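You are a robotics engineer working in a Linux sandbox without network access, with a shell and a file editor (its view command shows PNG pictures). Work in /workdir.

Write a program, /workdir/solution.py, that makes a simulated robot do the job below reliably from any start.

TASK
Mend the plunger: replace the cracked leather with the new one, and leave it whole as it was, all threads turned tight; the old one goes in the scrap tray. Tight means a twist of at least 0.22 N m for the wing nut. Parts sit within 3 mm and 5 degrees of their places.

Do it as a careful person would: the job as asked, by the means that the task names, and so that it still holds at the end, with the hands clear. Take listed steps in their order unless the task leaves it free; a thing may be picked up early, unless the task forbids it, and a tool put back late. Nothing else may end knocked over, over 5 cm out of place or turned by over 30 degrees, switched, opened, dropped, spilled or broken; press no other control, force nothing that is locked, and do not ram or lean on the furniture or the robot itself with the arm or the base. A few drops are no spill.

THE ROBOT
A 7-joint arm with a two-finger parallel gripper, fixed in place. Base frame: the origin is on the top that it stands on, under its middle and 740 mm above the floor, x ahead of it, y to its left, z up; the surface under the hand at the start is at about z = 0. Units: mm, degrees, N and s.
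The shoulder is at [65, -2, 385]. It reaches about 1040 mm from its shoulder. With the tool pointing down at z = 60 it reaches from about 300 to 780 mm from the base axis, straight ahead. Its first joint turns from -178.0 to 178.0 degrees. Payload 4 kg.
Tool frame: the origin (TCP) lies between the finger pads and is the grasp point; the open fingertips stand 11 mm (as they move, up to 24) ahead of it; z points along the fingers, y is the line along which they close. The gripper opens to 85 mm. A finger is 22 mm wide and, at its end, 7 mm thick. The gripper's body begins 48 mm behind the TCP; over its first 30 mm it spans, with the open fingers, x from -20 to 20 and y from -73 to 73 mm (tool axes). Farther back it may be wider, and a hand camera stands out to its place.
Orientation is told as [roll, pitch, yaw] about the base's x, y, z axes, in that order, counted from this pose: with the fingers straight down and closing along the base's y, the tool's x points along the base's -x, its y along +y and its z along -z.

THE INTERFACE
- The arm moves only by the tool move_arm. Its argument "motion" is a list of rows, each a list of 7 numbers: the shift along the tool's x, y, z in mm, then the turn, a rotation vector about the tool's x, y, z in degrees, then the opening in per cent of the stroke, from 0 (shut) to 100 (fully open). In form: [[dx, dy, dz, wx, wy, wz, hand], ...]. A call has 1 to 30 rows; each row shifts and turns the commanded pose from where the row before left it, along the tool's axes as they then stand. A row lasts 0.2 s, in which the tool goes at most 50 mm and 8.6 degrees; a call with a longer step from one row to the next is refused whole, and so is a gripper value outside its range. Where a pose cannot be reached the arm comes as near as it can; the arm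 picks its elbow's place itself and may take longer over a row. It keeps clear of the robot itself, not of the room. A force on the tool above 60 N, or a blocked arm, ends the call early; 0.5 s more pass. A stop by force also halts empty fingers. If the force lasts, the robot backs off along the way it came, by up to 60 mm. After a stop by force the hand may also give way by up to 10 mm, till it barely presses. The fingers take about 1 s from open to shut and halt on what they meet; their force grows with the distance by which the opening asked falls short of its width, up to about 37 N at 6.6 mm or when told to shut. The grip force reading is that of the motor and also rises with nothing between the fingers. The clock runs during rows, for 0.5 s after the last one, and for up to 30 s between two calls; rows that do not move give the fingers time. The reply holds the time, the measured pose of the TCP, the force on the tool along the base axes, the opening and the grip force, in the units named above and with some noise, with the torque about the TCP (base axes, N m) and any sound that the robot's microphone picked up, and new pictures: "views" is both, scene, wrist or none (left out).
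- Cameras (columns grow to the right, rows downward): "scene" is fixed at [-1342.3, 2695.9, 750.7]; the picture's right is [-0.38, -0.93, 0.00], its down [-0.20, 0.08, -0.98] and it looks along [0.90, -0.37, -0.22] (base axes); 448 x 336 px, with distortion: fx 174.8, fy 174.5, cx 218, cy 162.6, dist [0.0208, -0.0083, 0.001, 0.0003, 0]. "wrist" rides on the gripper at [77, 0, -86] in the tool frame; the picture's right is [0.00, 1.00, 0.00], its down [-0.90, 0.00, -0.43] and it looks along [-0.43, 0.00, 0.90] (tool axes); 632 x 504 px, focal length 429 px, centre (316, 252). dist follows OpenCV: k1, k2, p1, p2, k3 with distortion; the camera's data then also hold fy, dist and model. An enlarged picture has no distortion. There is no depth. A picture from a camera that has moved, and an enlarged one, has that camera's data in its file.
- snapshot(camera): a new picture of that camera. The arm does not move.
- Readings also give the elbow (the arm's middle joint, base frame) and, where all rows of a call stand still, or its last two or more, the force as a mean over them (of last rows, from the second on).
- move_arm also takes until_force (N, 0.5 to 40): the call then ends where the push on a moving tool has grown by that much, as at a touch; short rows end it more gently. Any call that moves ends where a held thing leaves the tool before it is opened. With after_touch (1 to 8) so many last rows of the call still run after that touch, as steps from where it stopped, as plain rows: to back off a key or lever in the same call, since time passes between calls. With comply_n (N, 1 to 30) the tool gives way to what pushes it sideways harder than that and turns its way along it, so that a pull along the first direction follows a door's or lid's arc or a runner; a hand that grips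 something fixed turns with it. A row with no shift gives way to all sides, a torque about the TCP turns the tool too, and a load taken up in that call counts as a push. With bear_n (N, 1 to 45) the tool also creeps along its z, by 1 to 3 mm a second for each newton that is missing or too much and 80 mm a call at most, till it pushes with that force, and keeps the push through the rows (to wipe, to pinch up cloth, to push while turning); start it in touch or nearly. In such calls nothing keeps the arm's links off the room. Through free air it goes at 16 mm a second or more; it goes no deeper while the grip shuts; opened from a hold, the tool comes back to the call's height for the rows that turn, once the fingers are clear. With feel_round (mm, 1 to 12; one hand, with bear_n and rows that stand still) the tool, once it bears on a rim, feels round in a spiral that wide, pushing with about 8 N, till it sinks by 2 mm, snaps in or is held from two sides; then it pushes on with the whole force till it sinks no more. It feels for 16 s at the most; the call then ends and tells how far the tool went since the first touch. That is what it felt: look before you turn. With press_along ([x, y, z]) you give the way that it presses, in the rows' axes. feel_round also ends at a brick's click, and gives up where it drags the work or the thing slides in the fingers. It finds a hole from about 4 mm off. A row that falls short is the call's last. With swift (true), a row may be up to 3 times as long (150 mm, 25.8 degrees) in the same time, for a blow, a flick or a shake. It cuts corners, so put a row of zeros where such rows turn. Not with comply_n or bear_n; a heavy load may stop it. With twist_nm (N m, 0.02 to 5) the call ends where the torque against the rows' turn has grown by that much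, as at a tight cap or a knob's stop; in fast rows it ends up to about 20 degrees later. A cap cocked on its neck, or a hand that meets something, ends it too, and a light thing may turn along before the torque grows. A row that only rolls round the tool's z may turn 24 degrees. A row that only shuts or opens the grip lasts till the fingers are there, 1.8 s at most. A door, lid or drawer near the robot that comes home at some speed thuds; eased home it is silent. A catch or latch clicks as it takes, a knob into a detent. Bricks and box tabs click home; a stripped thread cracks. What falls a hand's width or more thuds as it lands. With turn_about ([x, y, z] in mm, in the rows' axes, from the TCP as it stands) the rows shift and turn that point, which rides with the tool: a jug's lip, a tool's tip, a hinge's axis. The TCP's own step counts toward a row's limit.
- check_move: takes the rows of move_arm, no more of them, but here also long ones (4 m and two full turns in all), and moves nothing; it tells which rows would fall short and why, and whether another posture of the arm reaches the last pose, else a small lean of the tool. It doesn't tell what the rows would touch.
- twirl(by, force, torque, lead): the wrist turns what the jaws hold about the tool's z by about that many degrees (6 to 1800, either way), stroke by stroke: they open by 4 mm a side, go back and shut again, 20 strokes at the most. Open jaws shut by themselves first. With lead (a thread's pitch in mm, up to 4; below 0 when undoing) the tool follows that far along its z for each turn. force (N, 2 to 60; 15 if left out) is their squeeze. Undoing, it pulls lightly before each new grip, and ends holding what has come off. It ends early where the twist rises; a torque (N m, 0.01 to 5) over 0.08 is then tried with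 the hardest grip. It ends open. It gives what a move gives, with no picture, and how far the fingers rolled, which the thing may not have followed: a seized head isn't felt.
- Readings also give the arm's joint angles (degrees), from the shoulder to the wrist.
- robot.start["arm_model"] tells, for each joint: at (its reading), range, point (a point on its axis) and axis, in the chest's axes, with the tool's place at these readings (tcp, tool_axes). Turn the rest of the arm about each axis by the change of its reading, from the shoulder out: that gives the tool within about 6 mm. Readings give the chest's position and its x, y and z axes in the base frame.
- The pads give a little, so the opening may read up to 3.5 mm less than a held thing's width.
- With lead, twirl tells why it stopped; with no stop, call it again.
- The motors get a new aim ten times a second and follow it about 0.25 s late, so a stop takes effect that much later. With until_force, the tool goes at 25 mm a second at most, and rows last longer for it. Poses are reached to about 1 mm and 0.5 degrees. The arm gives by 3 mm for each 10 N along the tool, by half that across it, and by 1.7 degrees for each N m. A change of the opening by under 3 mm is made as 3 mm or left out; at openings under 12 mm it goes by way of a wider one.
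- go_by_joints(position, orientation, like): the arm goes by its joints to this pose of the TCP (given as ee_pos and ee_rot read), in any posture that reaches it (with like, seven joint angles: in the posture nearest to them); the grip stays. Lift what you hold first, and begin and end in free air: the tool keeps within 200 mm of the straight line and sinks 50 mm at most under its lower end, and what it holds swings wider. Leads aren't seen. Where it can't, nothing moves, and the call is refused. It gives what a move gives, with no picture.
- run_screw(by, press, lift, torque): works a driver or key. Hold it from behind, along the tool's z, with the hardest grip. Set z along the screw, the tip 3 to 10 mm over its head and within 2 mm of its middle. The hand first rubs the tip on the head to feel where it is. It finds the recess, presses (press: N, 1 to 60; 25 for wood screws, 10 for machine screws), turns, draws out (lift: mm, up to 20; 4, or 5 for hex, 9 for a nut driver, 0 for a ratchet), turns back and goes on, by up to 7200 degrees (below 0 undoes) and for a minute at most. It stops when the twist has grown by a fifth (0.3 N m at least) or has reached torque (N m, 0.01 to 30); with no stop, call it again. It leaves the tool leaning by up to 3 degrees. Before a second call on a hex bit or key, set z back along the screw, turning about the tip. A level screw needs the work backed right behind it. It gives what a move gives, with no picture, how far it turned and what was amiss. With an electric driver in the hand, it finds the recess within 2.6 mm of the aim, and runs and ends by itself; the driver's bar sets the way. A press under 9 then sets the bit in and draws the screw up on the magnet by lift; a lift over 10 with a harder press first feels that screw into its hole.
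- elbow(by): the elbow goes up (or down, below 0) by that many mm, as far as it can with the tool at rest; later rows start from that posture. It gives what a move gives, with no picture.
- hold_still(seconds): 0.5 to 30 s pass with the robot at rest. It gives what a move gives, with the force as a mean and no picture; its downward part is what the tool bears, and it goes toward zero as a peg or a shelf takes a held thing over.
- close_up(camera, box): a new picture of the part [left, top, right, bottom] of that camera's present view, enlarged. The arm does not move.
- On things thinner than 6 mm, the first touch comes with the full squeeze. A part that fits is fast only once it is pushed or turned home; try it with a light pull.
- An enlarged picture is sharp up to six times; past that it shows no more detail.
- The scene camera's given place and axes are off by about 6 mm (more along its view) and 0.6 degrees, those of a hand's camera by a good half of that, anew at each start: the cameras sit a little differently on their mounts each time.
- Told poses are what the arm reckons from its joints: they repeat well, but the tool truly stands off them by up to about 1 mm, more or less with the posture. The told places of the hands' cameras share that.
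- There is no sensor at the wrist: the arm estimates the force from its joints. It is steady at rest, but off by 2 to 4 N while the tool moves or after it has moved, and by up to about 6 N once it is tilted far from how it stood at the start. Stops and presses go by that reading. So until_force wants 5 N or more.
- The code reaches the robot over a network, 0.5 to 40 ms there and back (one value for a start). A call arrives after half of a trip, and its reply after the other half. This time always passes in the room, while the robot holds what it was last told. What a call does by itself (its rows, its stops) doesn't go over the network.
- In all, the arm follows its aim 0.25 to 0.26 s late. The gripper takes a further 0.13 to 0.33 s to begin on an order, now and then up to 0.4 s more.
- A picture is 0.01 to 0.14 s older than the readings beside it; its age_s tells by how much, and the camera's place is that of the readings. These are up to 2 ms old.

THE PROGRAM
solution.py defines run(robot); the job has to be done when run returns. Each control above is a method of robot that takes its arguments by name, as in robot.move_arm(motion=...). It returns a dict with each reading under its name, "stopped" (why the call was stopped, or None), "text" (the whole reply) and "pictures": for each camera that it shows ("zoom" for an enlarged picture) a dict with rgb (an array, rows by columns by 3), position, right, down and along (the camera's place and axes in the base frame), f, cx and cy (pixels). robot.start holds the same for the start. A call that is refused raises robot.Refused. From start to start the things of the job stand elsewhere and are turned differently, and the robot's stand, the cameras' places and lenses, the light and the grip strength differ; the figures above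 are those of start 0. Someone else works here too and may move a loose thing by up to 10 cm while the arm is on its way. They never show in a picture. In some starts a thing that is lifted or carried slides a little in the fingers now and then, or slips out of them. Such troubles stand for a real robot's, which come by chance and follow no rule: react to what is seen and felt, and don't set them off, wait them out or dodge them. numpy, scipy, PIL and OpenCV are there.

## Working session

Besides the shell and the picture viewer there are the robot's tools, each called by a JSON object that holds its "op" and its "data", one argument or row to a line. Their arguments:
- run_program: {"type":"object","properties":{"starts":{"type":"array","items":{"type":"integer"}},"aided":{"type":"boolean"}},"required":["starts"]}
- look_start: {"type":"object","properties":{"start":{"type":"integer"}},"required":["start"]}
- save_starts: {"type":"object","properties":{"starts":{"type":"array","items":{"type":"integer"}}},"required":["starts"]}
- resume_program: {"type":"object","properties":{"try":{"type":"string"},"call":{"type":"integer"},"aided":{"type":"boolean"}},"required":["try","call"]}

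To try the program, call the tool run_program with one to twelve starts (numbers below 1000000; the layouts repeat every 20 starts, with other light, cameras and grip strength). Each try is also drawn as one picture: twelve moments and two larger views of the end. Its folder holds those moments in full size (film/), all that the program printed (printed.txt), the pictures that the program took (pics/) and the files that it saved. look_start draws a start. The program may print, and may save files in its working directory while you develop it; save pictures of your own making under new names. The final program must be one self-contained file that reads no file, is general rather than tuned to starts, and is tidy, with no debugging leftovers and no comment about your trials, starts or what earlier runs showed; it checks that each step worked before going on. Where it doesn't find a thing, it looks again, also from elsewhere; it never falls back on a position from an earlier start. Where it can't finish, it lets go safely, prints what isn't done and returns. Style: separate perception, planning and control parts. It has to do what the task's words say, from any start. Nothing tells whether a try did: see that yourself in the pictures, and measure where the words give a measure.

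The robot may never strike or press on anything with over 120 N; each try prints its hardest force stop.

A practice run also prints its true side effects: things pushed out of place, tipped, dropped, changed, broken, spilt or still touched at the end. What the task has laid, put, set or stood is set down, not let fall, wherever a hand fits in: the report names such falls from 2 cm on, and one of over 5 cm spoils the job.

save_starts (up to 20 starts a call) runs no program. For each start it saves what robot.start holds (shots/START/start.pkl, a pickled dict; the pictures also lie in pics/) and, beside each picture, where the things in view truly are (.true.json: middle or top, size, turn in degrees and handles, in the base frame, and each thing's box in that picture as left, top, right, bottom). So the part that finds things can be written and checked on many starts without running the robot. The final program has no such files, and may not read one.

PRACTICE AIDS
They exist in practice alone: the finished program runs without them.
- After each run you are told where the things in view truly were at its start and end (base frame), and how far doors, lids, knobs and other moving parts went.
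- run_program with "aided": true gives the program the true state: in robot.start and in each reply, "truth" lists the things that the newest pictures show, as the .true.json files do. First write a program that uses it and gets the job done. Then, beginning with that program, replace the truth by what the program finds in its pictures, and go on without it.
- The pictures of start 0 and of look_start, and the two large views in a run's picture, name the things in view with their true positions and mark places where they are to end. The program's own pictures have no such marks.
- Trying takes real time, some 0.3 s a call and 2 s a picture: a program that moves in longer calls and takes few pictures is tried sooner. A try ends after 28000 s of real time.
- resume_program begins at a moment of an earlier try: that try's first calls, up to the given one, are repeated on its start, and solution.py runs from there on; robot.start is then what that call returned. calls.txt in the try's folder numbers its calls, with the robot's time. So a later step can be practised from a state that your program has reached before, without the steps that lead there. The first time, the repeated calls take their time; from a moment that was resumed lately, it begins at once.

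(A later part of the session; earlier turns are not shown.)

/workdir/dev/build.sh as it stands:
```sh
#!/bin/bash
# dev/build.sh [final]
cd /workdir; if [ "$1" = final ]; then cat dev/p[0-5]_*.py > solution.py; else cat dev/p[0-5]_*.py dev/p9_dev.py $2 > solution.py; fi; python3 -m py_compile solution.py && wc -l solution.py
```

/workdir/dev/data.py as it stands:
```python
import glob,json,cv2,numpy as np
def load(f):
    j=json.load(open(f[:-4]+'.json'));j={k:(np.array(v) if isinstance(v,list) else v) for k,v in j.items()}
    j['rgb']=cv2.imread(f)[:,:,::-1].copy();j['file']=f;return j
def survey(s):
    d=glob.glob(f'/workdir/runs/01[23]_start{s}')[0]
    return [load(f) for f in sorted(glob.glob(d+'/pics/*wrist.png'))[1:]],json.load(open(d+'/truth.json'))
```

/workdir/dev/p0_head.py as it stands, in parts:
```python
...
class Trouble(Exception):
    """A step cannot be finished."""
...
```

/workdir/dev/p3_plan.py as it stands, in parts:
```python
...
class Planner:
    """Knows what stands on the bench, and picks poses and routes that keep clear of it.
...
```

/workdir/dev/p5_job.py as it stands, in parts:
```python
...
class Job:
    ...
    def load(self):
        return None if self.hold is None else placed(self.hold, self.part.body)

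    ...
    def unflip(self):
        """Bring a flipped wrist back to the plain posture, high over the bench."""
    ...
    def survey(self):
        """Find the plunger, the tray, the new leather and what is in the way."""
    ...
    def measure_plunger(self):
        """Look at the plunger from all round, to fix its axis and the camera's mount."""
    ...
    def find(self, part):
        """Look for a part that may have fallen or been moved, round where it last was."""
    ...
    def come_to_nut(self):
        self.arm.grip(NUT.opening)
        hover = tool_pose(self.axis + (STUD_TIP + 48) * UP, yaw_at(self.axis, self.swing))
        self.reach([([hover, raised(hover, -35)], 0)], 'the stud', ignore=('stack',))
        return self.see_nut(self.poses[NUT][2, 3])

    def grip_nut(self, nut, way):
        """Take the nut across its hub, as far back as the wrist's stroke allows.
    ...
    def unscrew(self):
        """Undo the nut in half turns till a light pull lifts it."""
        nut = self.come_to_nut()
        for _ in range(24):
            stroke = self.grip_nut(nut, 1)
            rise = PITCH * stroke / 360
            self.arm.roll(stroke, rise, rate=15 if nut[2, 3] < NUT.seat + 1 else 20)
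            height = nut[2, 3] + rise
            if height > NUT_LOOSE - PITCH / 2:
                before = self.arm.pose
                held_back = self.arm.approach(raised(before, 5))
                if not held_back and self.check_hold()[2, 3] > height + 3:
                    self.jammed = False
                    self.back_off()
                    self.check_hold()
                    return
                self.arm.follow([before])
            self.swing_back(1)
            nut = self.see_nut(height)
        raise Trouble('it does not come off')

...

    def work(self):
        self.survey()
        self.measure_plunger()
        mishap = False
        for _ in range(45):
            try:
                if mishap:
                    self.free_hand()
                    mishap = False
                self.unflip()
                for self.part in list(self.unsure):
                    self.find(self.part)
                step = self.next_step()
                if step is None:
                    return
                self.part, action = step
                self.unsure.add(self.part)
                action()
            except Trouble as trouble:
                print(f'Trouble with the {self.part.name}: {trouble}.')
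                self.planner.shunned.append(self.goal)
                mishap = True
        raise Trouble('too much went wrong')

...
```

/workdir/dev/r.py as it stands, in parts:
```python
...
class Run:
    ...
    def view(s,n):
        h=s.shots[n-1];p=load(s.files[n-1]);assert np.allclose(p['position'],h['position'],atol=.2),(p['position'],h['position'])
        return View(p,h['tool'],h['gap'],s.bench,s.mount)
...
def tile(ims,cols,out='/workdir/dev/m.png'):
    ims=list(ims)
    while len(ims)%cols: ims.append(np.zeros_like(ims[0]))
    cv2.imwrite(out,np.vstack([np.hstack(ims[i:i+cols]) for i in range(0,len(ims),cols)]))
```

```bash
cd /workdir; python3 - <<'E'
import re
p='dev/p5_job.py';s=open(p).read()
s=s.replace('''    def work(self):
        self.survey()
        self.measure_plunger()
        mishap = False
''','''    def get_bearings(self):
        for _ in range(3):
            try:
                self.unflip()
                self.survey()
                return self.measure_plunger()
            except Trouble as trouble:
                print(f'Trouble finding the work: {trouble}.')
                self.planner = Planner(self.kinematics)
        raise Trouble('the work cannot be made out')

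    def work(self):
        self.get_bearings()
        mishap = False
''')
s=s.replace('''                for self.part in list(self.unsure):
                    self.find(self.part)
''','''                while self.unsure:
                    self.part = next(iter(self.unsure))
                    self.find(self.part)
''')
s=s.replace('''        nut = self.come_to_nut()
        for _ in range(24):
            stroke = self.grip_nut(nut, 1)
''','''        nut, self.tight = self.come_to_nut(), False
        for _ in range(24):
            stroke = self.grip_nut(nut, 1)
''')
open(p,'w').write(s)
E
cat dev/x4.py | head -30; python3 - <<'E'
import pickle
d=pickle.load(open('/workdir/shots/0/start.pkl','rb'));print(d['joint angles'])
import glob
print([ [round(x) for x in pickle.load(open(f,'rb'))['joint angles'][4:6]] for f in sorted(glob.glob('/workdir/shots/*/start.pkl'))])
E
dev/build.sh
```

```text
def _run(robot):
    job = Job(robot); arm = job.arm; K = job.kinematics
    rng = np.random.default_rng(int(abs(robot.start['ee_pos'][0] * 10)))
    job.survey()
    J = lambda: [round(x) for x in arm.joints]
    n = 0
    for k in range(14):
        around = rng.uniform(0, 50)
        def P(r, z, swing, lean): return tool_pose(r * heading(around) + z * UP, around + 180 + swing, lean)
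        s = rng.choice([-1, 1])
        try:
            for g in (P(620, 380, s * rng.uniform(20, 70), 30), P(620, 380, s * rng.uniform(10, 40), rng.uniform(60, 80)), P(620, 380, -s * rng.uniform(60, 130), rng.uniform(-40, 0))):
                arm.follow(glide(arm.pose, g))
        except Trouble as e: print('T', e)
        j = J()
        if j[5] > 0 and abs(j[4]) < 130: continue
        t = arm.reading['t']
        try: job.unflip()
        except Trouble as e: print('T', e)
        print(j, '->', J(), '%.0f s' % (arm.reading['t'] - t), arm.reading['ee_pos'], arm.reading['ee_rot']); n += 1
        if n == 4: break
[72.7, 16.9, -3.9, 87.1, 1.2, 76.1, 103.3]
[[1, 76], [2, 72], [20, 74], [8, 72], [2, 78], [-25, 76], [14, 74], [39, 95], [22, 86], [-1, 83], [2, 66], [-19, 74], [12, 75], [2, 68], [1, 71], [1, 76], [-1, 84], [0, 82], [30, 78], [6, 85]]
1783 solution.py
```

{"op": "run_program", "data": {
  "starts": [20,23,24,26,27,29,32,33,34,35,36,37],
  "aided": true
}}

```text
start 20: the program ran to its end; ended at 587 s after 391 calls; force stops 0; side effects: none; picture: runs/024_start20/film.png
truly, at the start (base frame, mm): new leather middle [731.0, 336.0, 10.0], turned -98.0 degrees; scrap tin top [310.0, 380.0, 4.0], turned 180.0 degrees
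truly, at the end (base frame, mm): new leather middle [550.0, 380.0, 84.0], turned -89.0 degrees; brass ring middle [551.0, 380.0, 93.0], turned 169.0 degrees; valve cage middle [550.0, 380.0, 125.0], turned -179.0 degrees; wing nut middle [550.0, 380.0, 155.0], turned -170.0 degrees; cracked leather middle [300.0, 378.0, 14.0], turned 121.0 degrees; scrap tin top [310.0, 380.0, 4.0], turned -180.0 degrees; leaflet middle [653.0, 103.0, 133.0], turned 170.0 degrees; scrap tray middle [310.0, 380.0, 13.0], turned -180.0 degrees; press block middle [750.0, 580.0, 11.0], turned 168.0 degrees
The plunger is mended.
END 586.8

start 23: the program ran to its end; ended at 557 s after 396 calls; force stops 0; side effects: none; picture: runs/024_start23/film.png
truly, at the start (base frame, mm): new leather middle [455.0, 523.0, 10.0], turned -50.0 degrees; brass ring middle [400.0, 380.0, 93.0], turned 180.0 degrees; valve cage middle [400.0, 380.0, 125.0], turned 180.0 degrees; wing nut middle [400.0, 380.0, 155.0], turned 180.0 degrees; cracked leather middle [400.0, 380.0, 85.0], turned 180.0 degrees; scrap tin top [160.0, 380.0, 4.0], turned 180.0 degrees; scrap tray middle [160.0, 380.0, 13.0], turned 180.0 degrees
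truly, at the end (base frame, mm): new leather middle [400.0, 381.0, 84.0], turned -70.0 degrees; brass ring middle [400.0, 380.0, 93.0], turned -180.0 degrees; valve cage middle [401.0, 380.0, 125.0], turned -178.0 degrees; wing nut middle [400.0, 380.0, 155.0], turned -147.0 degrees; cracked leather middle [153.0, 380.0, 14.0], turned 143.0 degrees; scrap tin top [160.0, 380.0, 4.0], turned 180.0 degrees; leaflet middle [472.0, 94.0, 133.0], turned -179.0 degrees; scrap tray middle [160.0, 380.0, 13.0], turned 180.0 degrees
The plunger is mended.
END 557.3

start 24: the program ran to its end; ended at 780 s after 563 calls; force stops 0; side effects: none; picture: runs/024_start24/film.png
truly, at the start (base frame, mm): new leather middle [682.0, 322.0, 10.0], turned 72.0 degrees; brass ring middle [500.0, 280.0, 93.0], turned 180.0 degrees; valve cage middle [500.0, 280.0, 125.0], turned 180.0 degrees; wing nut middle [500.0, 280.0, 155.0], turned 180.0 degrees; cracked leather middle [500.0, 280.0, 85.0], turned 180.0 degrees; scrap tin top [260.0, 280.0, 4.0], turned 180.0 degrees; scrap tray middle [260.0, 280.0, 13.0], turned 180.0 degrees
truly, at the end (base frame, mm): new leather middle [501.0, 279.0, 84.0], turned 61.0 degrees; brass ring middle [501.0, 280.0, 93.0], turned 180.0 degrees; valve cage middle [500.0, 279.0, 125.0], turned 180.0 degrees; wing nut middle [500.0, 280.0, 155.0], turned -176.0 degrees; cracked leather middle [255.0, 276.0, 14.0], turned 10.0 degrees; scrap tin top [257.0, 278.0, 4.0], turned -179.0 degrees; leaflet middle [672.0, 80.0, 133.0], turned -172.0 degrees; scrap tray middle [257.0, 278.0, 13.0], turned -179.0 degrees; press block middle [700.0, 480.0, 11.0], turned 168.0 degrees
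Trouble with the cracked leather: the open fingers met something on the way down.
Trouble with the cracked leather: the open fingers met something on the way down.
Trouble with the cracked leather: the open fingers met something on the way down.
Trouble with the cracked leather: the open fingers met something on the way down.
The plunger is mended.
END 780.0

start 26: the program ran to its end; ended at 770 s after 533 calls; force stops 0; side effects: none; picture: runs/024_start26/film.png
truly, at the start (base frame, mm): new leather middle [579.0, 367.0, 10.0], turned 172.0 degrees; brass ring middle [450.0, 330.0, 93.0], turned 180.0 degrees; valve cage middle [450.0, 330.0, 125.0], turned 180.0 degrees; wing nut middle [450.0, 330.0, 155.0], turned 180.0 degrees; cracked leather middle [450.0, 330.0, 85.0], turned 180.0 degrees; scrap tin top [210.0, 330.0, 4.0], turned 180.0 degrees; leaflet middle [663.0, 132.0, 133.0], turned 176.0 degrees
truly, at the end (base frame, mm): new leather middle [451.0, 330.0, 84.0], turned 10.0 degrees; brass ring middle [450.0, 329.0, 93.0], turned 180.0 degrees; valve cage middle [451.0, 330.0, 125.0], turned 171.0 degrees; wing nut middle [450.0, 330.0, 155.0], turned -178.0 degrees; cracked leather middle [206.0, 331.0, 14.0], turned 171.0 degrees; scrap tin top [210.0, 330.0, 4.0], turned 180.0 degrees; leaflet middle [663.0, 132.0, 133.0], turned 176.0 degrees; scrap tray middle [210.0, 330.0, 13.0], turned 180.0 degrees; press block middle [650.0, 530.0, 11.0], turned 168.0 degrees
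Trouble with the valve cage: it slipped out of the fingers.
The plunger is mended.
END 769.9

start 27: the program ran to its end; ended at 632 s after 430 calls; force stops 0; side effects: none; picture: runs/024_start27/film.png
truly, at the start (base frame, mm): new leather middle [631.0, 351.0, 10.0], turned 125.0 degrees; brass ring middle [450.0, 380.0, 93.0], turned 180.0 degrees; valve cage middle [450.0, 380.0, 125.0], turned -180.0 degrees; wing nut middle [450.0, 380.0, 155.0], turned -180.0 degrees; cracked leather middle [450.0, 380.0, 85.0], turned 180.0 degrees; scrap tin top [210.0, 380.0, 4.0], turned 180.0 degrees; leaflet middle [661.0, 171.0, 133.0], turned 174.0 degrees
truly, at the end (base frame, mm): new leather middle [450.0, 380.0, 84.0], turned 165.0 degrees; brass ring middle [450.0, 381.0, 93.0], turned 115.0 degrees; valve cage middle [450.0, 379.0, 125.0], turned -160.0 degrees; wing nut middle [450.0, 380.0, 155.0], turned -158.0 degrees; cracked leather middle [187.0, 384.0, 14.0], turned 159.0 degrees; scrap tin top [210.0, 383.0, 4.0], turned 180.0 degrees; leaflet middle [661.0, 171.0, 133.0], turned 174.0 degrees; scrap tray middle [210.0, 383.0, 13.0], turned 180.0 degrees; press block middle [650.0, 580.0, 11.0], turned 168.0 degrees
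Trouble with the brass ring: it slipped out of the fingers.
Trouble with the valve cage: it slipped out of the fingers.
The plunger is mended.
END 632.3

start 29: the program ran to its end; ended at 656 s after 442 calls; force stops 0; side effects: none; picture: runs/024_start29/film.png
truly, at the start (base frame, mm): new leather middle [513.0, 434.0, 10.0], turned -55.0 degrees; brass ring middle [450.0, 280.0, 93.0], turned 180.0 degrees; valve cage middle [450.0, 280.0, 125.0], turned 180.0 degrees; wing nut middle [450.0, 280.0, 155.0], turned 180.0 degrees; cracked leather middle [450.0, 280.0, 85.0], turned 180.0 degrees; scrap tin top [210.0, 280.0, 4.0], turned 180.0 degrees
truly, at the end (base frame, mm): new leather middle [450.0, 280.0, 84.0], turned 115.0 degrees; brass ring middle [451.0, 280.0, 93.0], turned 179.0 degrees; valve cage middle [451.0, 280.0, 125.0], turned 144.0 degrees; wing nut middle [450.0, 280.0, 155.0], turned -173.0 degrees; cracked leather middle [209.0, 282.0, 14.0], turned 157.0 degrees; scrap tin top [210.0, 280.0, 4.0], turned 180.0 degrees; leaflet middle [480.0, 19.0, 133.0], turned 162.0 degrees; scrap tray middle [210.0, 280.0, 13.0], turned 180.0 degrees; press block middle [650.0, 480.0, 11.0], turned 168.0 degrees
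Trouble finding the work: the arm met something (stopped in row 2: the arm was blocked (arm near the robot's body); the commanded pose is now the measured one).
Trouble finding the work: the arm met something (stopped in row 2: the arm was blocked (arm near the robot's body); the commanded pose is now the measured one).
Trouble with the valve cage: it slipped out of the fingers.
The plunger is mended.
END 656.0

start 32: the program ran to its end; ended at 617 s after 404 calls; force stops 0; side effects: none; picture: runs/024_start32/film.png
truly, at the start (base frame, mm): scrap tin top [439.0, 608.0, 4.0], turned 45.0 degrees
truly, at the end (base frame, mm): new leather middle [269.0, 438.0, 84.0], turned 174.0 degrees; brass ring middle [269.0, 439.0, 93.0], turned 48.0 degrees; valve cage middle [269.0, 438.0, 125.0], turned 47.0 degrees; wing nut middle [269.0, 438.0, 155.0], turned 39.0 degrees; scrap tin top [439.0, 608.0, 4.0], turned 45.0 degrees; scrap tray middle [439.0, 608.0, 13.0], turned 45.0 degrees; leaflet middle [-48.0, 491.0, 133.0], turned 38.0 degrees; press block middle [269.0, 156.0, 11.0], turned 33.0 degrees
The plunger is mended.
END 616.6

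start 33: the program ran to its end; ended at 592 s after 401 calls; force stops 0; side effects: none; picture: runs/024_start33/film.png
truly, at the start (base frame, mm): new leather middle [700.0, 280.0, 10.0], turned -5.0 degrees; brass ring middle [500.0, 280.0, 93.0], turned 180.0 degrees; valve cage middle [500.0, 280.0, 125.0], turned 180.0 degrees; wing nut middle [500.0, 280.0, 155.0], turned 180.0 degrees; cracked leather middle [500.0, 280.0, 85.0], turned 180.0 degrees; scrap tin top [260.0, 280.0, 4.0], turned 180.0 degrees; leaflet middle [450.0, -38.0, 133.0], turned 161.0 degrees
truly, at the end (base frame, mm): new leather middle [500.0, 280.0, 84.0], turned -14.0 degrees; brass ring middle [500.0, 279.0, 93.0], turned 180.0 degrees; valve cage middle [501.0, 280.0, 125.0], turned -180.0 degrees; wing nut middle [500.0, 280.0, 155.0], turned -169.0 degrees; cracked leather middle [255.0, 281.0, 14.0], turned 139.0 degrees; scrap tin top [260.0, 280.0, 4.0], turned 180.0 degrees; scrap tray middle [260.0, 280.0, 13.0], turned 180.0 degrees; leaflet middle [450.0, -38.0, 133.0], turned 161.0 degrees; press block middle [700.0, 480.0, 11.0], turned 168.0 degrees
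The plunger is mended.
END 591.6

start 34: the program ran to its end; ended at 592 s after 409 calls; force stops 0; side effects: none; picture: runs/024_start34/film.png
truly, at the start (base frame, mm): new leather middle [650.0, -163.0, 10.0], turned 95.0 degrees; brass ring middle [481.0, 57.0, 93.0], turned 135.0 degrees; valve cage middle [481.0, 57.0, 125.0], turned 135.0 degrees; wing nut middle [481.0, 57.0, 155.0], turned 135.0 degrees; cracked leather middle [481.0, 57.0, 85.0], turned 135.0 degrees; scrap tin top [311.0, 226.0, 4.0], turned 135.0 degrees; leaflet middle [429.0, -271.0, 133.0], turned 151.0 degrees
truly, at the end (base frame, mm): new leather middle [481.0, 57.0, 84.0], turned 159.0 degrees; brass ring middle [481.0, 57.0, 93.0], turned 136.0 degrees; valve cage middle [481.0, 56.0, 125.0], turned 135.0 degrees; wing nut middle [481.0, 57.0, 155.0], turned 159.0 degrees; cracked leather middle [306.0, 231.0, 14.0], turned 104.0 degrees; scrap tin top [311.0, 226.0, 4.0], turned 135.0 degrees; scrap tray middle [311.0, 226.0, 13.0], turned 135.0 degrees; leaflet middle [429.0, -271.0, 133.0], turned 151.0 degrees; press block middle [764.0, 57.0, 11.0], turned 123.0 degrees
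The plunger is mended.
END 592.1

start 35: the program ran to its end; ended at 546 s after 386 calls; force stops 0; side effects: none; picture: runs/024_start35/film.png
truly, at the start (base frame, mm): new leather middle [570.0, 479.0, 10.0], turned 107.0 degrees; brass ring middle [550.0, 380.0, 93.0], turned 180.0 degrees; valve cage middle [550.0, 380.0, 125.0], turned 180.0 degrees; wing nut middle [550.0, 380.0, 155.0], turned 180.0 degrees; cracked leather middle [550.0, 380.0, 85.0], turned 180.0 degrees; scrap tin top [310.0, 380.0, 4.0], turned 180.0 degrees; scrap tray middle [310.0, 380.0, 13.0], turned 180.0 degrees
truly, at the end (base frame, mm): new leather middle [550.0, 380.0, 84.0], turned 131.0 degrees; brass ring middle [550.0, 380.0, 93.0], turned 172.0 degrees; valve cage middle [551.0, 380.0, 125.0], turned -178.0 degrees; wing nut middle [550.0, 380.0, 155.0], turned -158.0 degrees; cracked leather middle [304.0, 378.0, 14.0], turned 152.0 degrees; scrap tin top [310.0, 380.0, 4.0], turned 180.0 degrees; leaflet middle [659.0, 139.0, 133.0], turned -175.0 degrees; scrap tray middle [310.0, 380.0, 13.0], turned 180.0 degrees; press block middle [750.0, 580.0, 11.0], turned 168.0 degrees
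The plunger is mended.
END 546.0

start 36: the program ran to its end; ended at 581 s after 411 calls; force stops 0; side effects: none; picture: runs/024_start36/film.png
truly, at the start (base frame, mm): new leather middle [411.0, 437.0, 10.0], turned 127.0 degrees; brass ring middle [400.0, 280.0, 93.0], turned 180.0 degrees; valve cage middle [400.0, 280.0, 125.0], turned -180.0 degrees; wing nut middle [400.0, 280.0, 155.0], turned -180.0 degrees; cracked leather middle [400.0, 280.0, 85.0], turned 180.0 degrees; leaflet middle [471.0, -11.0, 133.0], turned 168.0 degrees
truly, at the end (base frame, mm): new leather middle [400.0, 280.0, 84.0], turned 86.0 degrees; brass ring middle [400.0, 281.0, 93.0], turned -180.0 degrees; valve cage middle [401.0, 280.0, 125.0], turned -179.0 degrees; wing nut middle [400.0, 280.0, 155.0], turned -163.0 degrees; cracked leather middle [145.0, 280.0, 14.0], turned 178.0 degrees; scrap tin top [160.0, 280.0, 4.0], turned 180.0 degrees; leaflet middle [471.0, -11.0, 133.0], turned 168.0 degrees; scrap tray middle [160.0, 280.0, 13.0], turned 180.0 degrees; press block middle [600.0, 480.0, 11.0], turned 168.0 degrees
The plunger is mended.
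END 581.2

start 37: the program ran to its end; ended at 613 s after 429 calls; force stops 0; side effects: none; picture: runs/024_start37/film.png
truly, at the start (base frame, mm): new leather middle [642.0, 369.0, 10.0], turned -117.0 degrees; brass ring middle [500.0, 380.0, 93.0], turned 180.0 degrees; valve cage middle [500.0, 380.0, 125.0], turned 180.0 degrees; wing nut middle [500.0, 380.0, 155.0], turned 180.0 degrees; cracked leather middle [500.0, 380.0, 85.0], turned 180.0 degrees; scrap tin top [260.0, 380.0, 4.0], turned 180.0 degrees; leaflet middle [714.0, 110.0, 133.0], turned -178.0 degrees
truly, at the end (base frame, mm): new leather middle [500.0, 380.0, 84.0], turned 160.0 degrees; brass ring middle [500.0, 380.0, 93.0], turned 174.0 degrees; valve cage middle [501.0, 380.0, 125.0], turned -179.0 degrees; wing nut middle [500.0, 380.0, 155.0], turned -162.0 degrees; cracked leather middle [253.0, 383.0, 14.0], turned 127.0 degrees; scrap tin top [260.0, 380.0, 4.0], turned 180.0 degrees; scrap tray middle [260.0, 380.0, 13.0], turned 180.0 degrees; leaflet middle [714.0, 110.0, 133.0], turned -178.0 degrees; press block middle [700.0, 580.0, 11.0], turned 168.0 degrees
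Trouble with the brass ring: the open fingers met something on the way down.
The plunger is mended.
END 612.7
```

```bash
cd /workdir; python3 dev/sm.py '024_*' | cut -c1-420
```

```text
024_start20 
  298.3 add new lea: z75/t0
  333.5 add brass r: z79/t0
  359.2 add valve c: z133/t1 feel z107/t0
  393.5 add wing nu: z156/t0 feel z152/t0(#64 fit 0.40)
  screw: 0.52 0.5 0.5 0.78 1.1
024_start23 
  296.7 add new lea: z139/t0 feel z75/t0
  331.8 add brass r: z139/t0 feel z79/t0
  368.2 add valve c: z107/t0
  392.1 add wing nu: z152/t0
  screw: 0.68 0.92
024_start24 
  312.5 remove cracked: !!'the open fingers met something on the way down' free_hand find fallen#44(t0.6 f0.81 true z4.0 t0)
  342.1 remove cracked: !!'the open fingers met something on the way down' free_hand find fallen#49(t0.3 f0.74 true z4.0 t0)
  370.7 remove cracked: !!'the open fingers met something on the way down' free_hand find fallen#54(t0.5 f0.82 true z4.0 t0)
  397.9 remove cracked: !!'the open fingers met something on the way down' free_hand find fallen#59(t0.2 f0.78 true z4.0 t0)
  429.3 remove cracked: short short short short short short short short short
  487.1 add new lea: z139/t0 feel z75/t0(#78 fit 0.48)
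  532.4 add brass r: z79/t0
  561.2 add valve c: z110/t0 feel z107/t0
  596.2 add wing nu: z152/t0
  screw: 0.86 1.28
024_start26 
  205.0 remove valve c: !!'it slipped out of the fingers' free_hand find fallen#32(t179.6 f0.75 true z12.0 t180)
  303.1 add new lea: z139/t0 feel z75/t0
  355.8 add brass r: z79/t0
  384.7 add valve c: settle#54(t179.6 f0.51 true z12.0 t180) settle#55(t179.6 f0.00 true z12.0 t180) find fallen#61(t90.3 f0.69 true z-3.0 t90)
  431.3 add valve c: find fallen#69(t179.3 f0.67 true z0.0 t0)
  477.6 add valve c: find fallen#77(t90.0 f0.64 true z-2.0 t90)
  518.4 add valve c: settle#79(t90.0 f0.00 true z-2.0 t90)
  554.5 add valve c: z107/t0
  585.3 add wing nu: z152/t0
  screw: 0.21 0.32 0.56 0.59 0.85 0.86 1.04
024_start27 
  220.5 remove brass r: !!'it slipped out of the fingers' free_hand find find_on_stud
  302.8 add new lea: z155/t1 feel z75/t1
  343.0 add brass r: z139/t0 feel z79/t0
  381.3 add valve c: !!'it slipped out of the fingers' free_hand find fallen#60(t1.9 f0.65 true z0.0 t0)
  409.4 add valve c: z110/t0 feel z107/t0
  460.1 add wing nu: z152/t0
  screw: 0.69 1.22
024_start29  !!"the arm met something (stopped in row 2: the arm was blocked (arm nea !!"the arm met something (stopped in row 2: the arm was blocked (arm nea
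  294.8 add new lea: z139/t0 feel z139/t1 feel z75/t0(#45 fit 0.47)
  363.2 add brass r: z79/t0
  391.1 add valve c: !!'it slipped out of the fingers' free_hand find fallen#58(t0.5 f0.66 true z0.0 t0)
  423.6 add valve c: z110/t0 feel z107/t0
  469.8 add wing nu: z65/t0(#68 fit 0.44) z179/t0(#69 fit 0.46) z152/t0
  screw: 0.22 0.07 0.35 0.41 0.65 0.81 0.79 1.08
024_start32 
  301.6 add new lea: z139/t0 feel z75/t0
  341.1 add brass r: z139/t0 feel z79/t0
  394.7 add valve c: z110/t0 feel z107/t0
  441.5 add wing nu: z152/t0
  screw: 0.42 0.78 0.77 0.97
024_start33 
  290.7 add new lea: z155/t0 feel z75/t1
  333.4 add brass r: z139/t0 feel z79/t0
  382.8 add valve c: z107/t0
  407.1 add wing nu: z152/t0
  screw: 0.33 0.46 0.53 0.74 1.02
024_start34 
  42.3 remove wing nu: z64/t2(#27 fit 0.44)
  292.2 add new lea: z139/t0 feel z75/t0
  340.9 add brass r: z79/t0
  370.9 add valve c: z110/t0 feel z107/t0
  405.3 add wing nu: z155/t1 feel z152/t0
  screw: -0.11 0.44 0.47 0.89 1.07
024_start35 
  289.5 add new lea: z75/t0
  317.2 add brass r: z79/t0
  344.0 add valve c: z107/t0
  369.7 add wing nu: z152/t0
  screw: 0.66 0.92
024_start36 
  293.5 add new lea: z155/t0 feel z139/t0 feel z75/t0
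  334.8 add brass r: z79/t0
  364.4 add valve c: z110/t0 feel z107/t0
  401.5 add wing nu: z152/t0
  screw: 0.78 0.97
024_start37 
  306.6 add new lea: z139/t0 feel z75/t0
  345.9 add brass r: !!'the open fingers met something on the way down' free_hand find fallen#51(t1.7 f0.60 true z0.0 t0)
  373.1 add brass r: z79/t0
  405.4 add valve c: z107/t0
  430.8 add wing nu: z152/t0
  screw: 0.32 0.27 0.52 0.7 0.93
```

```bash
cd /workdir; head -24 runs/024_start29/log.txt | cut -c1-260; echo; grep -n -B7 -A2 'met something on' runs/024_start37/log.txt | cut -c1-250 | head -24; echo; grep -n -B8 'take_off_stud Trouble' runs/024_start24/log.txt | cut -c1-250 | head -50
```

```text
   0.0 > survey 
   0.8   ~ stops so far: 1 | stopped in row 2: the arm was blocked (arm near the robot's body); the commanded pose is now the measured one
   0.8   !! survey Trouble("the arm met something (stopped in row 2: the arm was blocked (arm near the robot's body); the commanded pose is now the measured one)")
   0.8 > survey 
   1.7   ~ stops so far: 2 | stopped in row 2: the arm was blocked (arm near the robot's body); the commanded pose is now the measured one
   1.7   !! survey Trouble("the arm met something (stopped in row 2: the arm was blocked (arm near the robot's body); the commanded pose is now the measured one)")
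   1.7 > survey 
   2.6   ~ stops so far: 2
   5.4   jump P([191.02 524.81 528.95] tilt 154.0 yaw 70) [77.98 12.64  0.   75.23  3.81 66.4  -8.71]  -> True [110.4, 470.3, 480.7] [7.2, 3.1, -34.9] F[0.2, -0.6, 0.7] Mz -0.11 gap 85.3/0 J[82, 16, -4, 74, 2, 82, 60]
   9.0   ~ stops so far: 3
  11.3   ~ stops so far: 3
  13.7   ~ stops so far: 3
  16.1   ~ stops so far: 3
  16.1   = find_leaflet #5 P([478.72  17.3    0.  ] tilt 0.0 yaw 162)  0.3s
  16.1   > remember new leather P([513.57 435.48   0.  ] tilt 0.0 yaw 0) 
  16.1 > measure_plunger 
  16.1   > reach . the plunger 
  23.1       ~ stops so far: 3
  23.1     travel .  -> True [451.6, 281.1, 299.3] [0.2, 20.1, -148.4] F[1.0, 0.7, 0.4] Mz 0.01 gap 85.3/0 J[55, 18, 24, 111, -12, 32, 7]
  26.7   ~ stops so far: 3
  27.6   ~ stops so far: 3
  31.2   ~ stops so far: 3
  32.1   ~ stops so far: 3
  35.7   ~ stops so far: 3

199- 351.5     = settle_part #47 brass ring (P([270.67 521.04   0.  ] tilt 0.0 yaw -154), 0.98)  TRUE [270.0, 520.0] z0 0.0 yaw -155.0 tilt 0 0.0s
200- 354.7       ~ stopped in row 7: the force on the tool changed by as much as was asked; the commanded pose now lies on the row's line, as far along as the tool got
201- 354.7     approach P([270.67 521.04  38.5 ] tilt 180.0 yaw 63)  -> True [271.1, 522.7, 47.2] [-0.3, -0.1, -117.5] F[0.5, 1.5, 2.1] Mz 0.03 gap 57.0/0 J[53, 64, -28, 80, 36, 46, -30]
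202- 355.7       ~ stopped in row 2: the force on the tool changed by as much as was asked; the commanded pose now lies on the row's line, as far along as the tool got
203- 355.7     approach P([270.67 521.04  38.5 ] tilt 180.0 yaw 63)  -> True [270.9, 521.9, 47.1] [-0.3, 0.4, -117.5] F[-0.1, 0.9, 2.0] Mz -0.01 gap 57.0/0 J[53, 63, -28, 81, 36, 44, -31]
204- 356.8       ~ stopped in row 2: the force on the tool changed by as much as was asked; the commanded pose now lies on the row's line, as far along as the tool got
205- 356.8     approach P([270.67 521.04  38.5 ] tilt 180.0 yaw 63)  -> True [271.2, 521.5, 47.7] [0.2, -0.1, -117.5] F[1.3, 0.4, 2.6] Mz 0.03 gap 57.0/0 J[53, 63, -28, 80, 36, 45, -31]
206: 356.8     !! pick_up Trouble('the open fingers met something on the way down')
207: 356.8   !! add Trouble('the open fingers met something on the way down')
208- 356.8 > free_hand 
209- 359.4   grip 57.20  -> None [270.9, 521.6, 47.8] [0.3, -0.1, -117.5] F[1.0, 0.2, 2.2] Mz 0.05 gap 57.0/0 J[54, 63, -27, 80, 36, 45, -31]
```

```bash
cd /workdir; sed -n 192,199p runs/024_start37/log.txt | cut -c1-250; echo; awk '$1>268 && $1<345' runs/024_start24/log.txt | grep -v '~ stopped in row' | cut -c1-230 | head -60
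```

```text
 345.9       = part_on_stud #46 new leather (P([501.29 380.13  74.24] tilt 0.0 yaw -179), 0.87)  TRUE [500.0, 380.0] z0 75.0 yaw 160.0 tilt 0 0.0s
 345.9       > remember new leather P([501.29 380.13  74.24] tilt 0.0 yaw -179) 
 345.9 > add brass ring
 345.9   > pick_up 
 347.4     grip 57.20  -> None [497.9, 380.4, 204.2] [0.1, 38.0, 172.2] F[-0.9, 1.4, -0.5] Mz -0.24 gap 57.0/0 J[69, 43, 17, 100, 49, 31, -108]
 347.4     > reach . it 
 351.5       travel .  -> True [270.4, 521.1, 103.4] [0.2, 0.3, -117.4] F[1.6, -0.5, 0.8] Mz 0.04 gap 57.0/0 J[52, 58, -29, 81, 33, 50, -29]
 351.5     = settle_part #47 brass ring (P([270.67 521.04   0.  ] tilt 0.0 yaw -154), 0.98)  TRUE [270.0, 520.0] z0 0.0 yaw -155.0 tilt 0 0.0s

 268.6       grip 57.20  -> None [590.1, 400.0, 38.8] [0.0, -0.3, -146.0] F[-0.5, 0.3, -0.7] Mz 0.18 gap 57.6/0 J[41, 72, 11, 51, -13, 59, 3]
 270.5       = settle_part #34 brass ring (P([590.68 399.97  -0.  ] tilt 0.0 yaw -175), 0.97)  TRUE [590.0, 400.0] z0 0.0 yaw -175.0 tilt 0 0.0s
 270.5       > remember brass ring P([590.68 399.97  -0.  ] tilt 0.0 yaw -175) 
 270.5 > remove cracked leather
 270.5   > take_off_stud 
 271.9     grip 70.40  -> None [589.6, 399.2, 100.1] [0.0, -0.3, -146.0] F[-0.3, -0.3, -0.9] Mz 0.18 gap 70.4/0 J[41, 66, 11, 51, -12, 64, 3]
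 271.9     > reach . the stud 
 278.4       travel .  -> True [498.8, 281.7, 203.3] [-0.2, 38.0, 149.2] F[-0.7, -2.1, -1.1] Mz 0.37 gap 70.4/0 J[68, 43, 21, 102, 40, 39, -115]
 283.2     approach P([498.57 281.38  99.5 ] tilt 142.0 yaw -31)  -> False [499.2, 281.0, 100.4] [0.4, 38.1, 149.5] F[1.6, -1.0, 0.0] Mz 0.25 gap 70.4/0 J[69, 56, 24, 102, 42, 28, -125]
 287.5     grip 49  -> None [498.8, 280.9, 100.4] [0.4, 38.1, 149.5] F[0.8, -0.8, 3.0] Mz 0.2 gap 53.3/14 J[69, 56, 24, 102, 42, 28, -125]
 290.2     = part_in_hand #35 cracked leather (P([-13.77  -0.79  22.18] tilt 142.7 yaw 143), 0.73) slide [0.8, -0.1, -0.7, 0.6] world P([501.24 278.92 176.74] tilt 0.8 yaw -180) TRUE [500.0, 279.0] z0 177.0 yaw -180.0 tilt 0 0.0s
 290.2   > find_tray 
 290.2     > reach . a viewpoint 
 293.5       travel .  -> True [225.4, 255.3, 201.9] [-0.3, -10.0, -163.5] F[0.5, -0.1, -0.5] Mz 0.16 gap 53.3/14 J[32, 27, -25, 122, 7, 42, -44]
 293.5   > set_down . the tray 
 293.5     > reach . the tray 70.40 
 304.1       travel .  -> True [243.4, 279.7, 95.3] [-0.1, 37.9, -10.7] F[-0.1, 0.9, 0.0] Mz 0.14 gap 53.3/13 J[32, 54, -3, 107, -30, 53, 161]
 304.1     = part_in_hand #37 cracked leather (P([-14.66  -0.07  21.45] tilt 142.7 yaw 143), 0.75) slide [0.8, -1.0, 0.0, -0.1] world P([241.8  279.9   69.37] tilt 0.8 yaw 20) TRUE [241.0, 280.0] z0 70.0 yaw 20.0 tilt 0 0.0s
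 307.3     approach P([242.85 278.99  25.55] tilt 142.0 yaw 169)  -> True [242.8, 280.0, 29.2] [0.2, 38.0, -10.4] F[-0.5, 1.9, -0.7] Mz 0.25 gap 53.3/14 J[25, 64, -12, 104, -21, 43, 156]
 307.3     > let_go 
 308.9       grip 70.40  -> None [242.8, 280.2, 29.3] [0.2, 38.0, -10.4] F[-1.5, 2.3, -1.1] Mz 0.19 gap 70.0/0 J[25, 64, -12, 104, -21, 43, 156]
 310.8       = settle_part #38 cracked leather (P([240.9  278.42   4.  ] tilt 0.0 yaw 20), 0.84)  TRUE [240.0, 278.0] z0 4.0 yaw 21.0 tilt 0 0.0s
 310.8       > remember cracked leather P([240.9  278.42   4.  ] tilt 0.0 yaw 20) 
 310.8   > find_tray 
 310.8     > reach . a viewpoint 
 312.5       travel .  -> True [258.9, 263.0, 170.8] [0.0, 22.1, -41.0] F[-1.0, 0.9, -1.3] Mz 0.05 gap 70.4/0 J[27, 31, -8, 125, -32, 34, 133]
 312.5 > remove cracked leather
 312.5   > pick_up 
 313.7     grip 70.40  -> None [259.1, 263.2, 171.1] [0.0, 22.1, -41.1] F[-1.2, 1.2, -0.3] Mz 0.06 gap 70.4/0 J[27, 31, -8, 125, -32, 34, 133]
 313.7     > reach . it 
 319.2       travel .  -> True [241.4, 280.6, 86.3] [0.1, -22.0, -89.8] F[-0.1, -1.6, -1.5] Mz 0.27 gap 70.4/0 J[68, 48, 3, 109, 10, 43, 17]
 319.2     = settle_part #40 cracked leather (P([240.93 278.29   4.  ] tilt 0.0 yaw 20), 0.79)  TRUE [240.0, 278.0] z0 4.0 yaw 21.0 tilt 0 0.0s
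 322.0     approach P([240.93 280.39  26.44] tilt 158.0 yaw 90)  -> True [240.1, 280.5, 37.1] [-0.1, -22.1, -90.2] F[0.1, -1.5, 0.8] Mz 0.05 gap 70.7/0 J[68, 55, 3, 108, 10, 37, 16]
 323.0     approach P([240.93 280.39  26.44] tilt 158.0 yaw 90)  -> True [240.8, 280.7, 36.8] [-0.2, -22.1, -89.7] F[-0.7, -1.6, 1.9] Mz -0.01 gap 70.7/1 J[68, 55, 3, 108, 10, 38, 16]
 324.1     approach P([240.93 280.39  26.44] tilt 158.0 yaw 90)  -> True [241.1, 280.7, 36.8] [-0.2, -22.1, -89.7] F[0.2, -1.5, 1.2] Mz -0.11 gap 70.7/0 J[68, 55, 3, 108, 10, 37, 16]
 324.1     !! pick_up Trouble('the open fingers met something on the way down')
 324.1   !! remove Trouble('the open fingers met something on the way down')
 324.1 > free_hand 
 326.8   grip 70.40  -> None [241.1, 280.7, 36.8] [-0.1, -22.1, -89.7] F[0.0, -1.4, 1.1] Mz -0.09 gap 70.7/1 J[68, 55, 3, 108, 10, 37, 16]
 328.3 > find cracked leather 
 329.8   grip 85.00  -> None [240.7, 280.5, 86.5] [-0.1, -22.0, -89.7] F[0.2, -0.8, -0.8] Mz 0.05 gap 85.1/0 J[67, 48, 3, 109, 10, 43, 16]
 329.8   > reach . a viewpoint 
 331.9     travel .  -> True [265.7, 402.6, 239.5] [-0.1, -9.9, -101.2] F[1.3, -0.4, 0.5] Mz 0.12 gap 85.1/0 J[64, 36, 0, 89, 3, 64, 13]
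 331.9   = spots_of #41 cracked leather [[239.24 273.25  15.  ]]  TRUE [240.0, 278.0] z0 4.0 yaw 21.0 tilt 0 0.0s
 331.9   > reach . a viewpoint 
 333.5     travel .  -> True [247.2, 313.5, 132.0] [-0.1, -10.0, -101.1] F[-0.1, -0.7, -0.2] Mz 0.11 gap 85.1/0 J[62, 39, 1, 112, 3, 38, 15]
 333.5   > reach . a viewpoint 
 336.0     travel .  -> True [277.8, 286.8, 133.1] [0.3, -10.0, -161.2] F[-1.2, 0.9, -0.2] Mz 0.12 gap 85.1/0 J[56, 38, 10, 114, -18, 38, -14]
 336.0   > reach . a viewpoint 
 342.1     travel .  -> True [219.4, 291.2, 135.8] [-0.3, 21.8, 138.7] F[-0.4, -0.2, 0.4] Mz 0.17 gap 85.1/0 J[84, 38, 8, 121, 26, 35, -142]
 342.1   = fallen_part #44 cracked leather (P([241.17 278.2    4.11] tilt 0.6 yaw 154), 0.81)  TRUE [240.0, 278.0] z0 4.0 yaw 21.0 tilt 0 0.9s
 342.1   > remember cracked leather P([241.17 278.2    4.11] tilt 0.6 yaw 154) 
 342.1 > remove cracked leather
 342.1   > pick_up 
 344.8     grip 70.40  -> None [219.4, 291.1, 135.7] [-0.2, 21.8, 138.7] F[-0.4, -0.2, 0.5] Mz 0.18 gap 70.4/0 J[84, 38, 8, 121, 26, 35, -142]
 344.8     > reach . it 
```

```bash
cd /workdir; awk '$1>425 && $1<490' runs/024_start24/log.txt | grep -v '~ stopped in row' | cut -c1-230 | head -50; python3 -c "
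import pickle
d=pickle.load(open('/workdir/shots/9/start.pkl','rb'));print(d['joint angles'],d['ee_pos'],d['ee_rot'])"; head -5 runs/024_start29/calls.txt | cut -c1-300
```

```text
 429.3     travel .  -> True [218.5, 292.1, 136.0] [0.1, 21.9, 139.1] F[-0.3, -0.7, 0.5] Mz 0.27 gap 85.1/0 J[97, 40, 25, 121, 7, 32, -123]
 429.3   = fallen_part #59 cracked leather (P([241.12 278.13   3.94] tilt 0.2 yaw 52), 0.78)  TRUE [240.0, 278.0] z0 4.0 yaw 21.0 tilt 0 1.1s
 429.3   > remember cracked leather P([241.12 278.13   3.94] tilt 0.2 yaw 52) 
 429.3 > remove cracked leather
 429.3   > pick_up 
 431.9     grip 70.40  -> None [218.4, 291.9, 135.9] [0.1, 21.9, 139.1] F[-0.3, -0.7, 0.5] Mz 0.27 gap 70.4/0 J[97, 40, 25, 121, 7, 32, -123]
 431.9     > reach . it 
 438.1       travel .  -> True [242.6, 279.8, 86.1] [-0.1, -22.1, -120.2] F[0.4, -0.5, -1.3] Mz 0.02 gap 70.4/0 J[44, 52, -20, 105, 21, 49, -17]
 438.1     = settle_part #60 cracked leather (P([240.49 277.99   4.  ] tilt 0.0 yaw 52), 0.78)  TRUE [240.0, 278.0] z0 4.0 yaw 21.0 tilt 0 0.1s
 440.9     approach P([241.53 279.81  26.44] tilt 158.0 yaw 60)  -> False [242.3, 279.7, 26.3] [0.3, -21.9, -120.2] F[1.1, -1.1, -0.4] Mz 0.03 gap 70.4/0 J[46, 59, -18, 105, 24, 43, -20]
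 443.1     = settle_part #61 cracked leather (P([238.78 277.91   4.  ] tilt 0.0 yaw 52), 0.63)  TRUE [238.0, 278.0] z0 4.0 yaw 22.0 tilt 0 0.1s
 445.3     grip 49  -> None [241.5, 280.3, 26.8] [-0.1, -21.9, -120.0] F[0.3, -0.8, -0.2] Mz -0.03 gap 53.3/14 J[45, 59, -18, 105, 24, 43, -20]
 447.2     = part_in_hand #62 cracked leather (P([ 4.32  0.74 23.44] tilt 158.5 yaw 9), 0.71) slide [-0.4, -1.0, 0.7, 1.0] world P([239.56 275.61  62.27] tilt 0.8 yaw 51) TRUE [240.0, 277.0] z0 63.0 yaw 23.0 tilt 0 0.0s
 447.2   > find_tray 
 447.2     > reach . a viewpoint 
 448.8       travel .  -> True [262.1, 257.0, 201.4] [-0.1, -9.7, -135.4] F[0.6, -0.7, -0.4] Mz 0.05 gap 53.3/14 J[33, 30, -24, 116, 13, 47, -20]
 448.8   > set_down . the tray 
 448.8     > reach . the tray 70.40 
 450.4       travel .  -> True [256.4, 278.6, 91.1] [0.0, -22.1, -132.5] F[0.6, -0.5, -0.9] Mz 0.0 gap 53.3/14 J[40, 51, -20, 104, 16, 50, -21]
 450.4     = part_in_hand #64 cracked leather (P([ 4.56  0.47 23.62] tilt 158.5 yaw 9), 0.71) slide [-0.4, -0.8, 0.5, 1.2] world P([253.59 274.85  67.5 ] tilt 0.6 yaw 39) TRUE [254.0, 276.0] z0 68.0 yaw 11.0 tilt 0 0.0s
 453.6     approach P([256.77 278.67  22.86] tilt 158.0 yaw 47)  -> True [257.3, 278.5, 26.9] [0.0, -22.0, -133.0] F[-0.1, -0.2, -0.4] Mz 0.05 gap 53.3/14 J[42, 59, -17, 103, 18, 42, -22]
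 453.6     > let_go 
 455.3       grip 70.40  -> None [257.2, 278.5, 26.9] [0.0, -22.0, -133.0] F[-0.2, -0.4, -1.2] Mz 0.05 gap 70.7/0 J[42, 59, -17, 103, 18, 42, -22]
 457.2       = settle_part #65 cracked leather (P([255.69 276.44   4.  ] tilt 0.0 yaw 39), 0.82)  TRUE [255.0, 276.0] z0 4.0 yaw 10.0 tilt 0 0.0s
 457.2       > remember cracked leather P([255.69 276.44   4.  ] tilt 0.0 yaw 39) 
 457.2   > find_tray 
 457.2     > reach . a viewpoint 
 458.8       travel .  -> True [301.8, 327.5, 157.9] [-0.3, -10.4, -132.3] F[-0.8, -0.1, -1.5] Mz 0.05 gap 70.7/0 J[39, 42, -21, 102, 16, 50, -19]
 458.8     > reach . a viewpoint 
 461.2       travel .  -> True [394.0, 428.3, 355.1] [0.1, -10.1, -132.9] F[-0.4, 0.7, -1.4] Mz 0.21 gap 70.7/0 J[43, 44, -21, 53, 12, 94, -12]
 461.2     > reach . a viewpoint 
 465.0       travel .  -> True [270.8, 392.4, 337.1] [-0.6, 55.4, 149.9] F[1.6, -2.0, 0.2] Mz 0.46 gap 70.7/0 J[100, 40, 14, 88, 39, 84, -132]
 465.0     > reach . a viewpoint 
 467.0       travel .  -> True [134.1, 499.2, 337.9] [0.4, 54.8, 172.0] F[1.7, -2.5, 0.7] Mz 0.63 gap 70.7/0 J[112, 45, 8, 77, 43, 88, -127]
 467.0     > reach . a viewpoint 
 467.0         SHORT would fall short: row 8 (row 8: the arm would meet the robot's body; short by 27.0 mm and 3.0 degrees; another posture of the arm reaches the last pose)
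 467.0         SHORT would fall short: row 9 (row 9: the arm would meet the robot's body; short by 27.0 mm and 3.0 degrees; another posture of the arm reaches the last pose)
 467.0         SHORT would fall short: row 11 (row 11: the arm would meet the robot's body; short by 9.0 mm and 1.0 degrees; another posture of the arm reaches the last pose)
 467.0       travel .  -> False [134.1, 499.2, 337.9] [0.4, 54.8, 172.0] F[1.7, -2.5, 0.7] Mz 0.63 gap 70.7/0 J[112, 45, 8, 77, 43, 88, -127]
 470.5       travel .  -> True [23.1, 438.9, 390.9] [-0.1, 38.2, -167.4] F[0.5, 0.9, 0.1] Mz 0.12 gap 70.7/0 J[92, 30, -42, 90, 52, 92, -131]
 470.5     > reach . a viewpoint 
 471.4         SHORT would fall short: row 5, 8 (row 5: the arm would meet the robot's body; short by 30.0 mm and 1.0 degrees; no clear posture reaches the last pose from here)
 471.4         SHORT would fall short: row 6, 9 (row 6: the arm would meet the robot's body; short by 20.0 mm and 1.0 degrees; no clear posture reaches the last pose from here)
 471.4         SHORT would fall short: row 14, 15, 16, 17, 18, 19, 20, 21 (row 14: the arm would meet the robot's body; short by 14.0 mm and 1.0 degrees; no clear posture reaches the last pose from here)
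 471.4       travel .  -> False [23.1, 438.9, 391.0] [-0.2, 38.2, -167.4] F[0.5, 0.9, 0.2] Mz 0.13 gap 70.7/0 J[92, 30, -42, 90, 52, 92, -131]
 471.4         SHORT would fall short: row 6 (row 6: the arm would meet the robot's body; short by 19.0 mm and 2.0 degrees; no clear posture reaches the last pose from here; it does with the tool turned by [-5.0, -14.0, -4.0] degr
 471.4         SHORT would fall short: row 6, 7 (row 6: the arm would meet the robot's body; short by 8.0 mm and 1.0 degrees; no clear posture reaches the last pose from here; it does with the tool turned by [-5.0, -14.0, -4.0] de
 471.4         SHORT would fall short: row 16, 17 (row 16: the arm would meet the robot's body; short by 0.0 mm and 5.0 degrees; no clear posture reaches the last pose from here; it does with the tool turned by [-5.0, -14.0, -4.0]
 471.4       travel .  -> False [23.1, 438.9, 391.0] [-0.2, 38.2, -167.4] F[0.5, 0.9, 0.2] Mz 0.13 gap 70.7/0 J[92, 30, -42, 90, 52, 92, -131]
 475.4       travel .  -> True [100.1, 362.4, 396.1] [-0.2, 4.8, -126.7] F[0.2, 0.3, -0.2] Mz 0.13 gap 70.7/0 J[38, 12, -57, 101, 14, 69, -45]
[19.8, 17.1, -19.7, 78.7, 5.7, 85.1, 140.8] [415.4, 238.8, 452.3] [0.0, 0.0, 0.0]
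1 0.8 s move_arm
2 1.7 s move_arm
3 2.6 s move_arm
4 5.4 s go_by_joints
5 5.4 s snapshot
```

```bash
cd /workdir; sed -n 209,222p runs/024_start37/log.txt | grep -E 'spots|fallen' | cut -c1-200; ls runs/024_start29/pics | head -4; grep -h 'find_tray' -A3 runs/024_start24/log.txt | head -0; python3 - <<'E'
import sys;sys.path.insert(0,'dev')
from r import *
import json
R=Run('024_start24')
ims=[cv2.resize(R.view(n)._rgb[:,:,::-1],(474,378)) for n in (36,39,63,66)]
for s in (29,24):
    im=cv2.imread('runs/024_start%d/pics/000_scene.png'%s)
    if im is None: im=np.zeros((336,448,3),np.uint8)
    ims.append(cv2.resize(im[60:228,110:334],(474,378),interpolation=cv2.INTER_CUBIC))
tile(ims,3)
E
```

```text
 364.4   = spots_of #48 brass ring [[237.41 564.74  15.  ]]  TRUE [238.0, 566.0] z0 0.0 yaw -155.0 tilt 0 0.0s
 373.1   = fallen_part #51 brass ring (P([238.54 565.68   1.2 ] tilt 1.7 yaw 77), 0.60)  TRUE [238.0, 566.0] z0 0.0 yaw -155.0 tilt 0 1.0s
000_scene.json
000_scene.png
000_wrist.json
000_wrist.png
```

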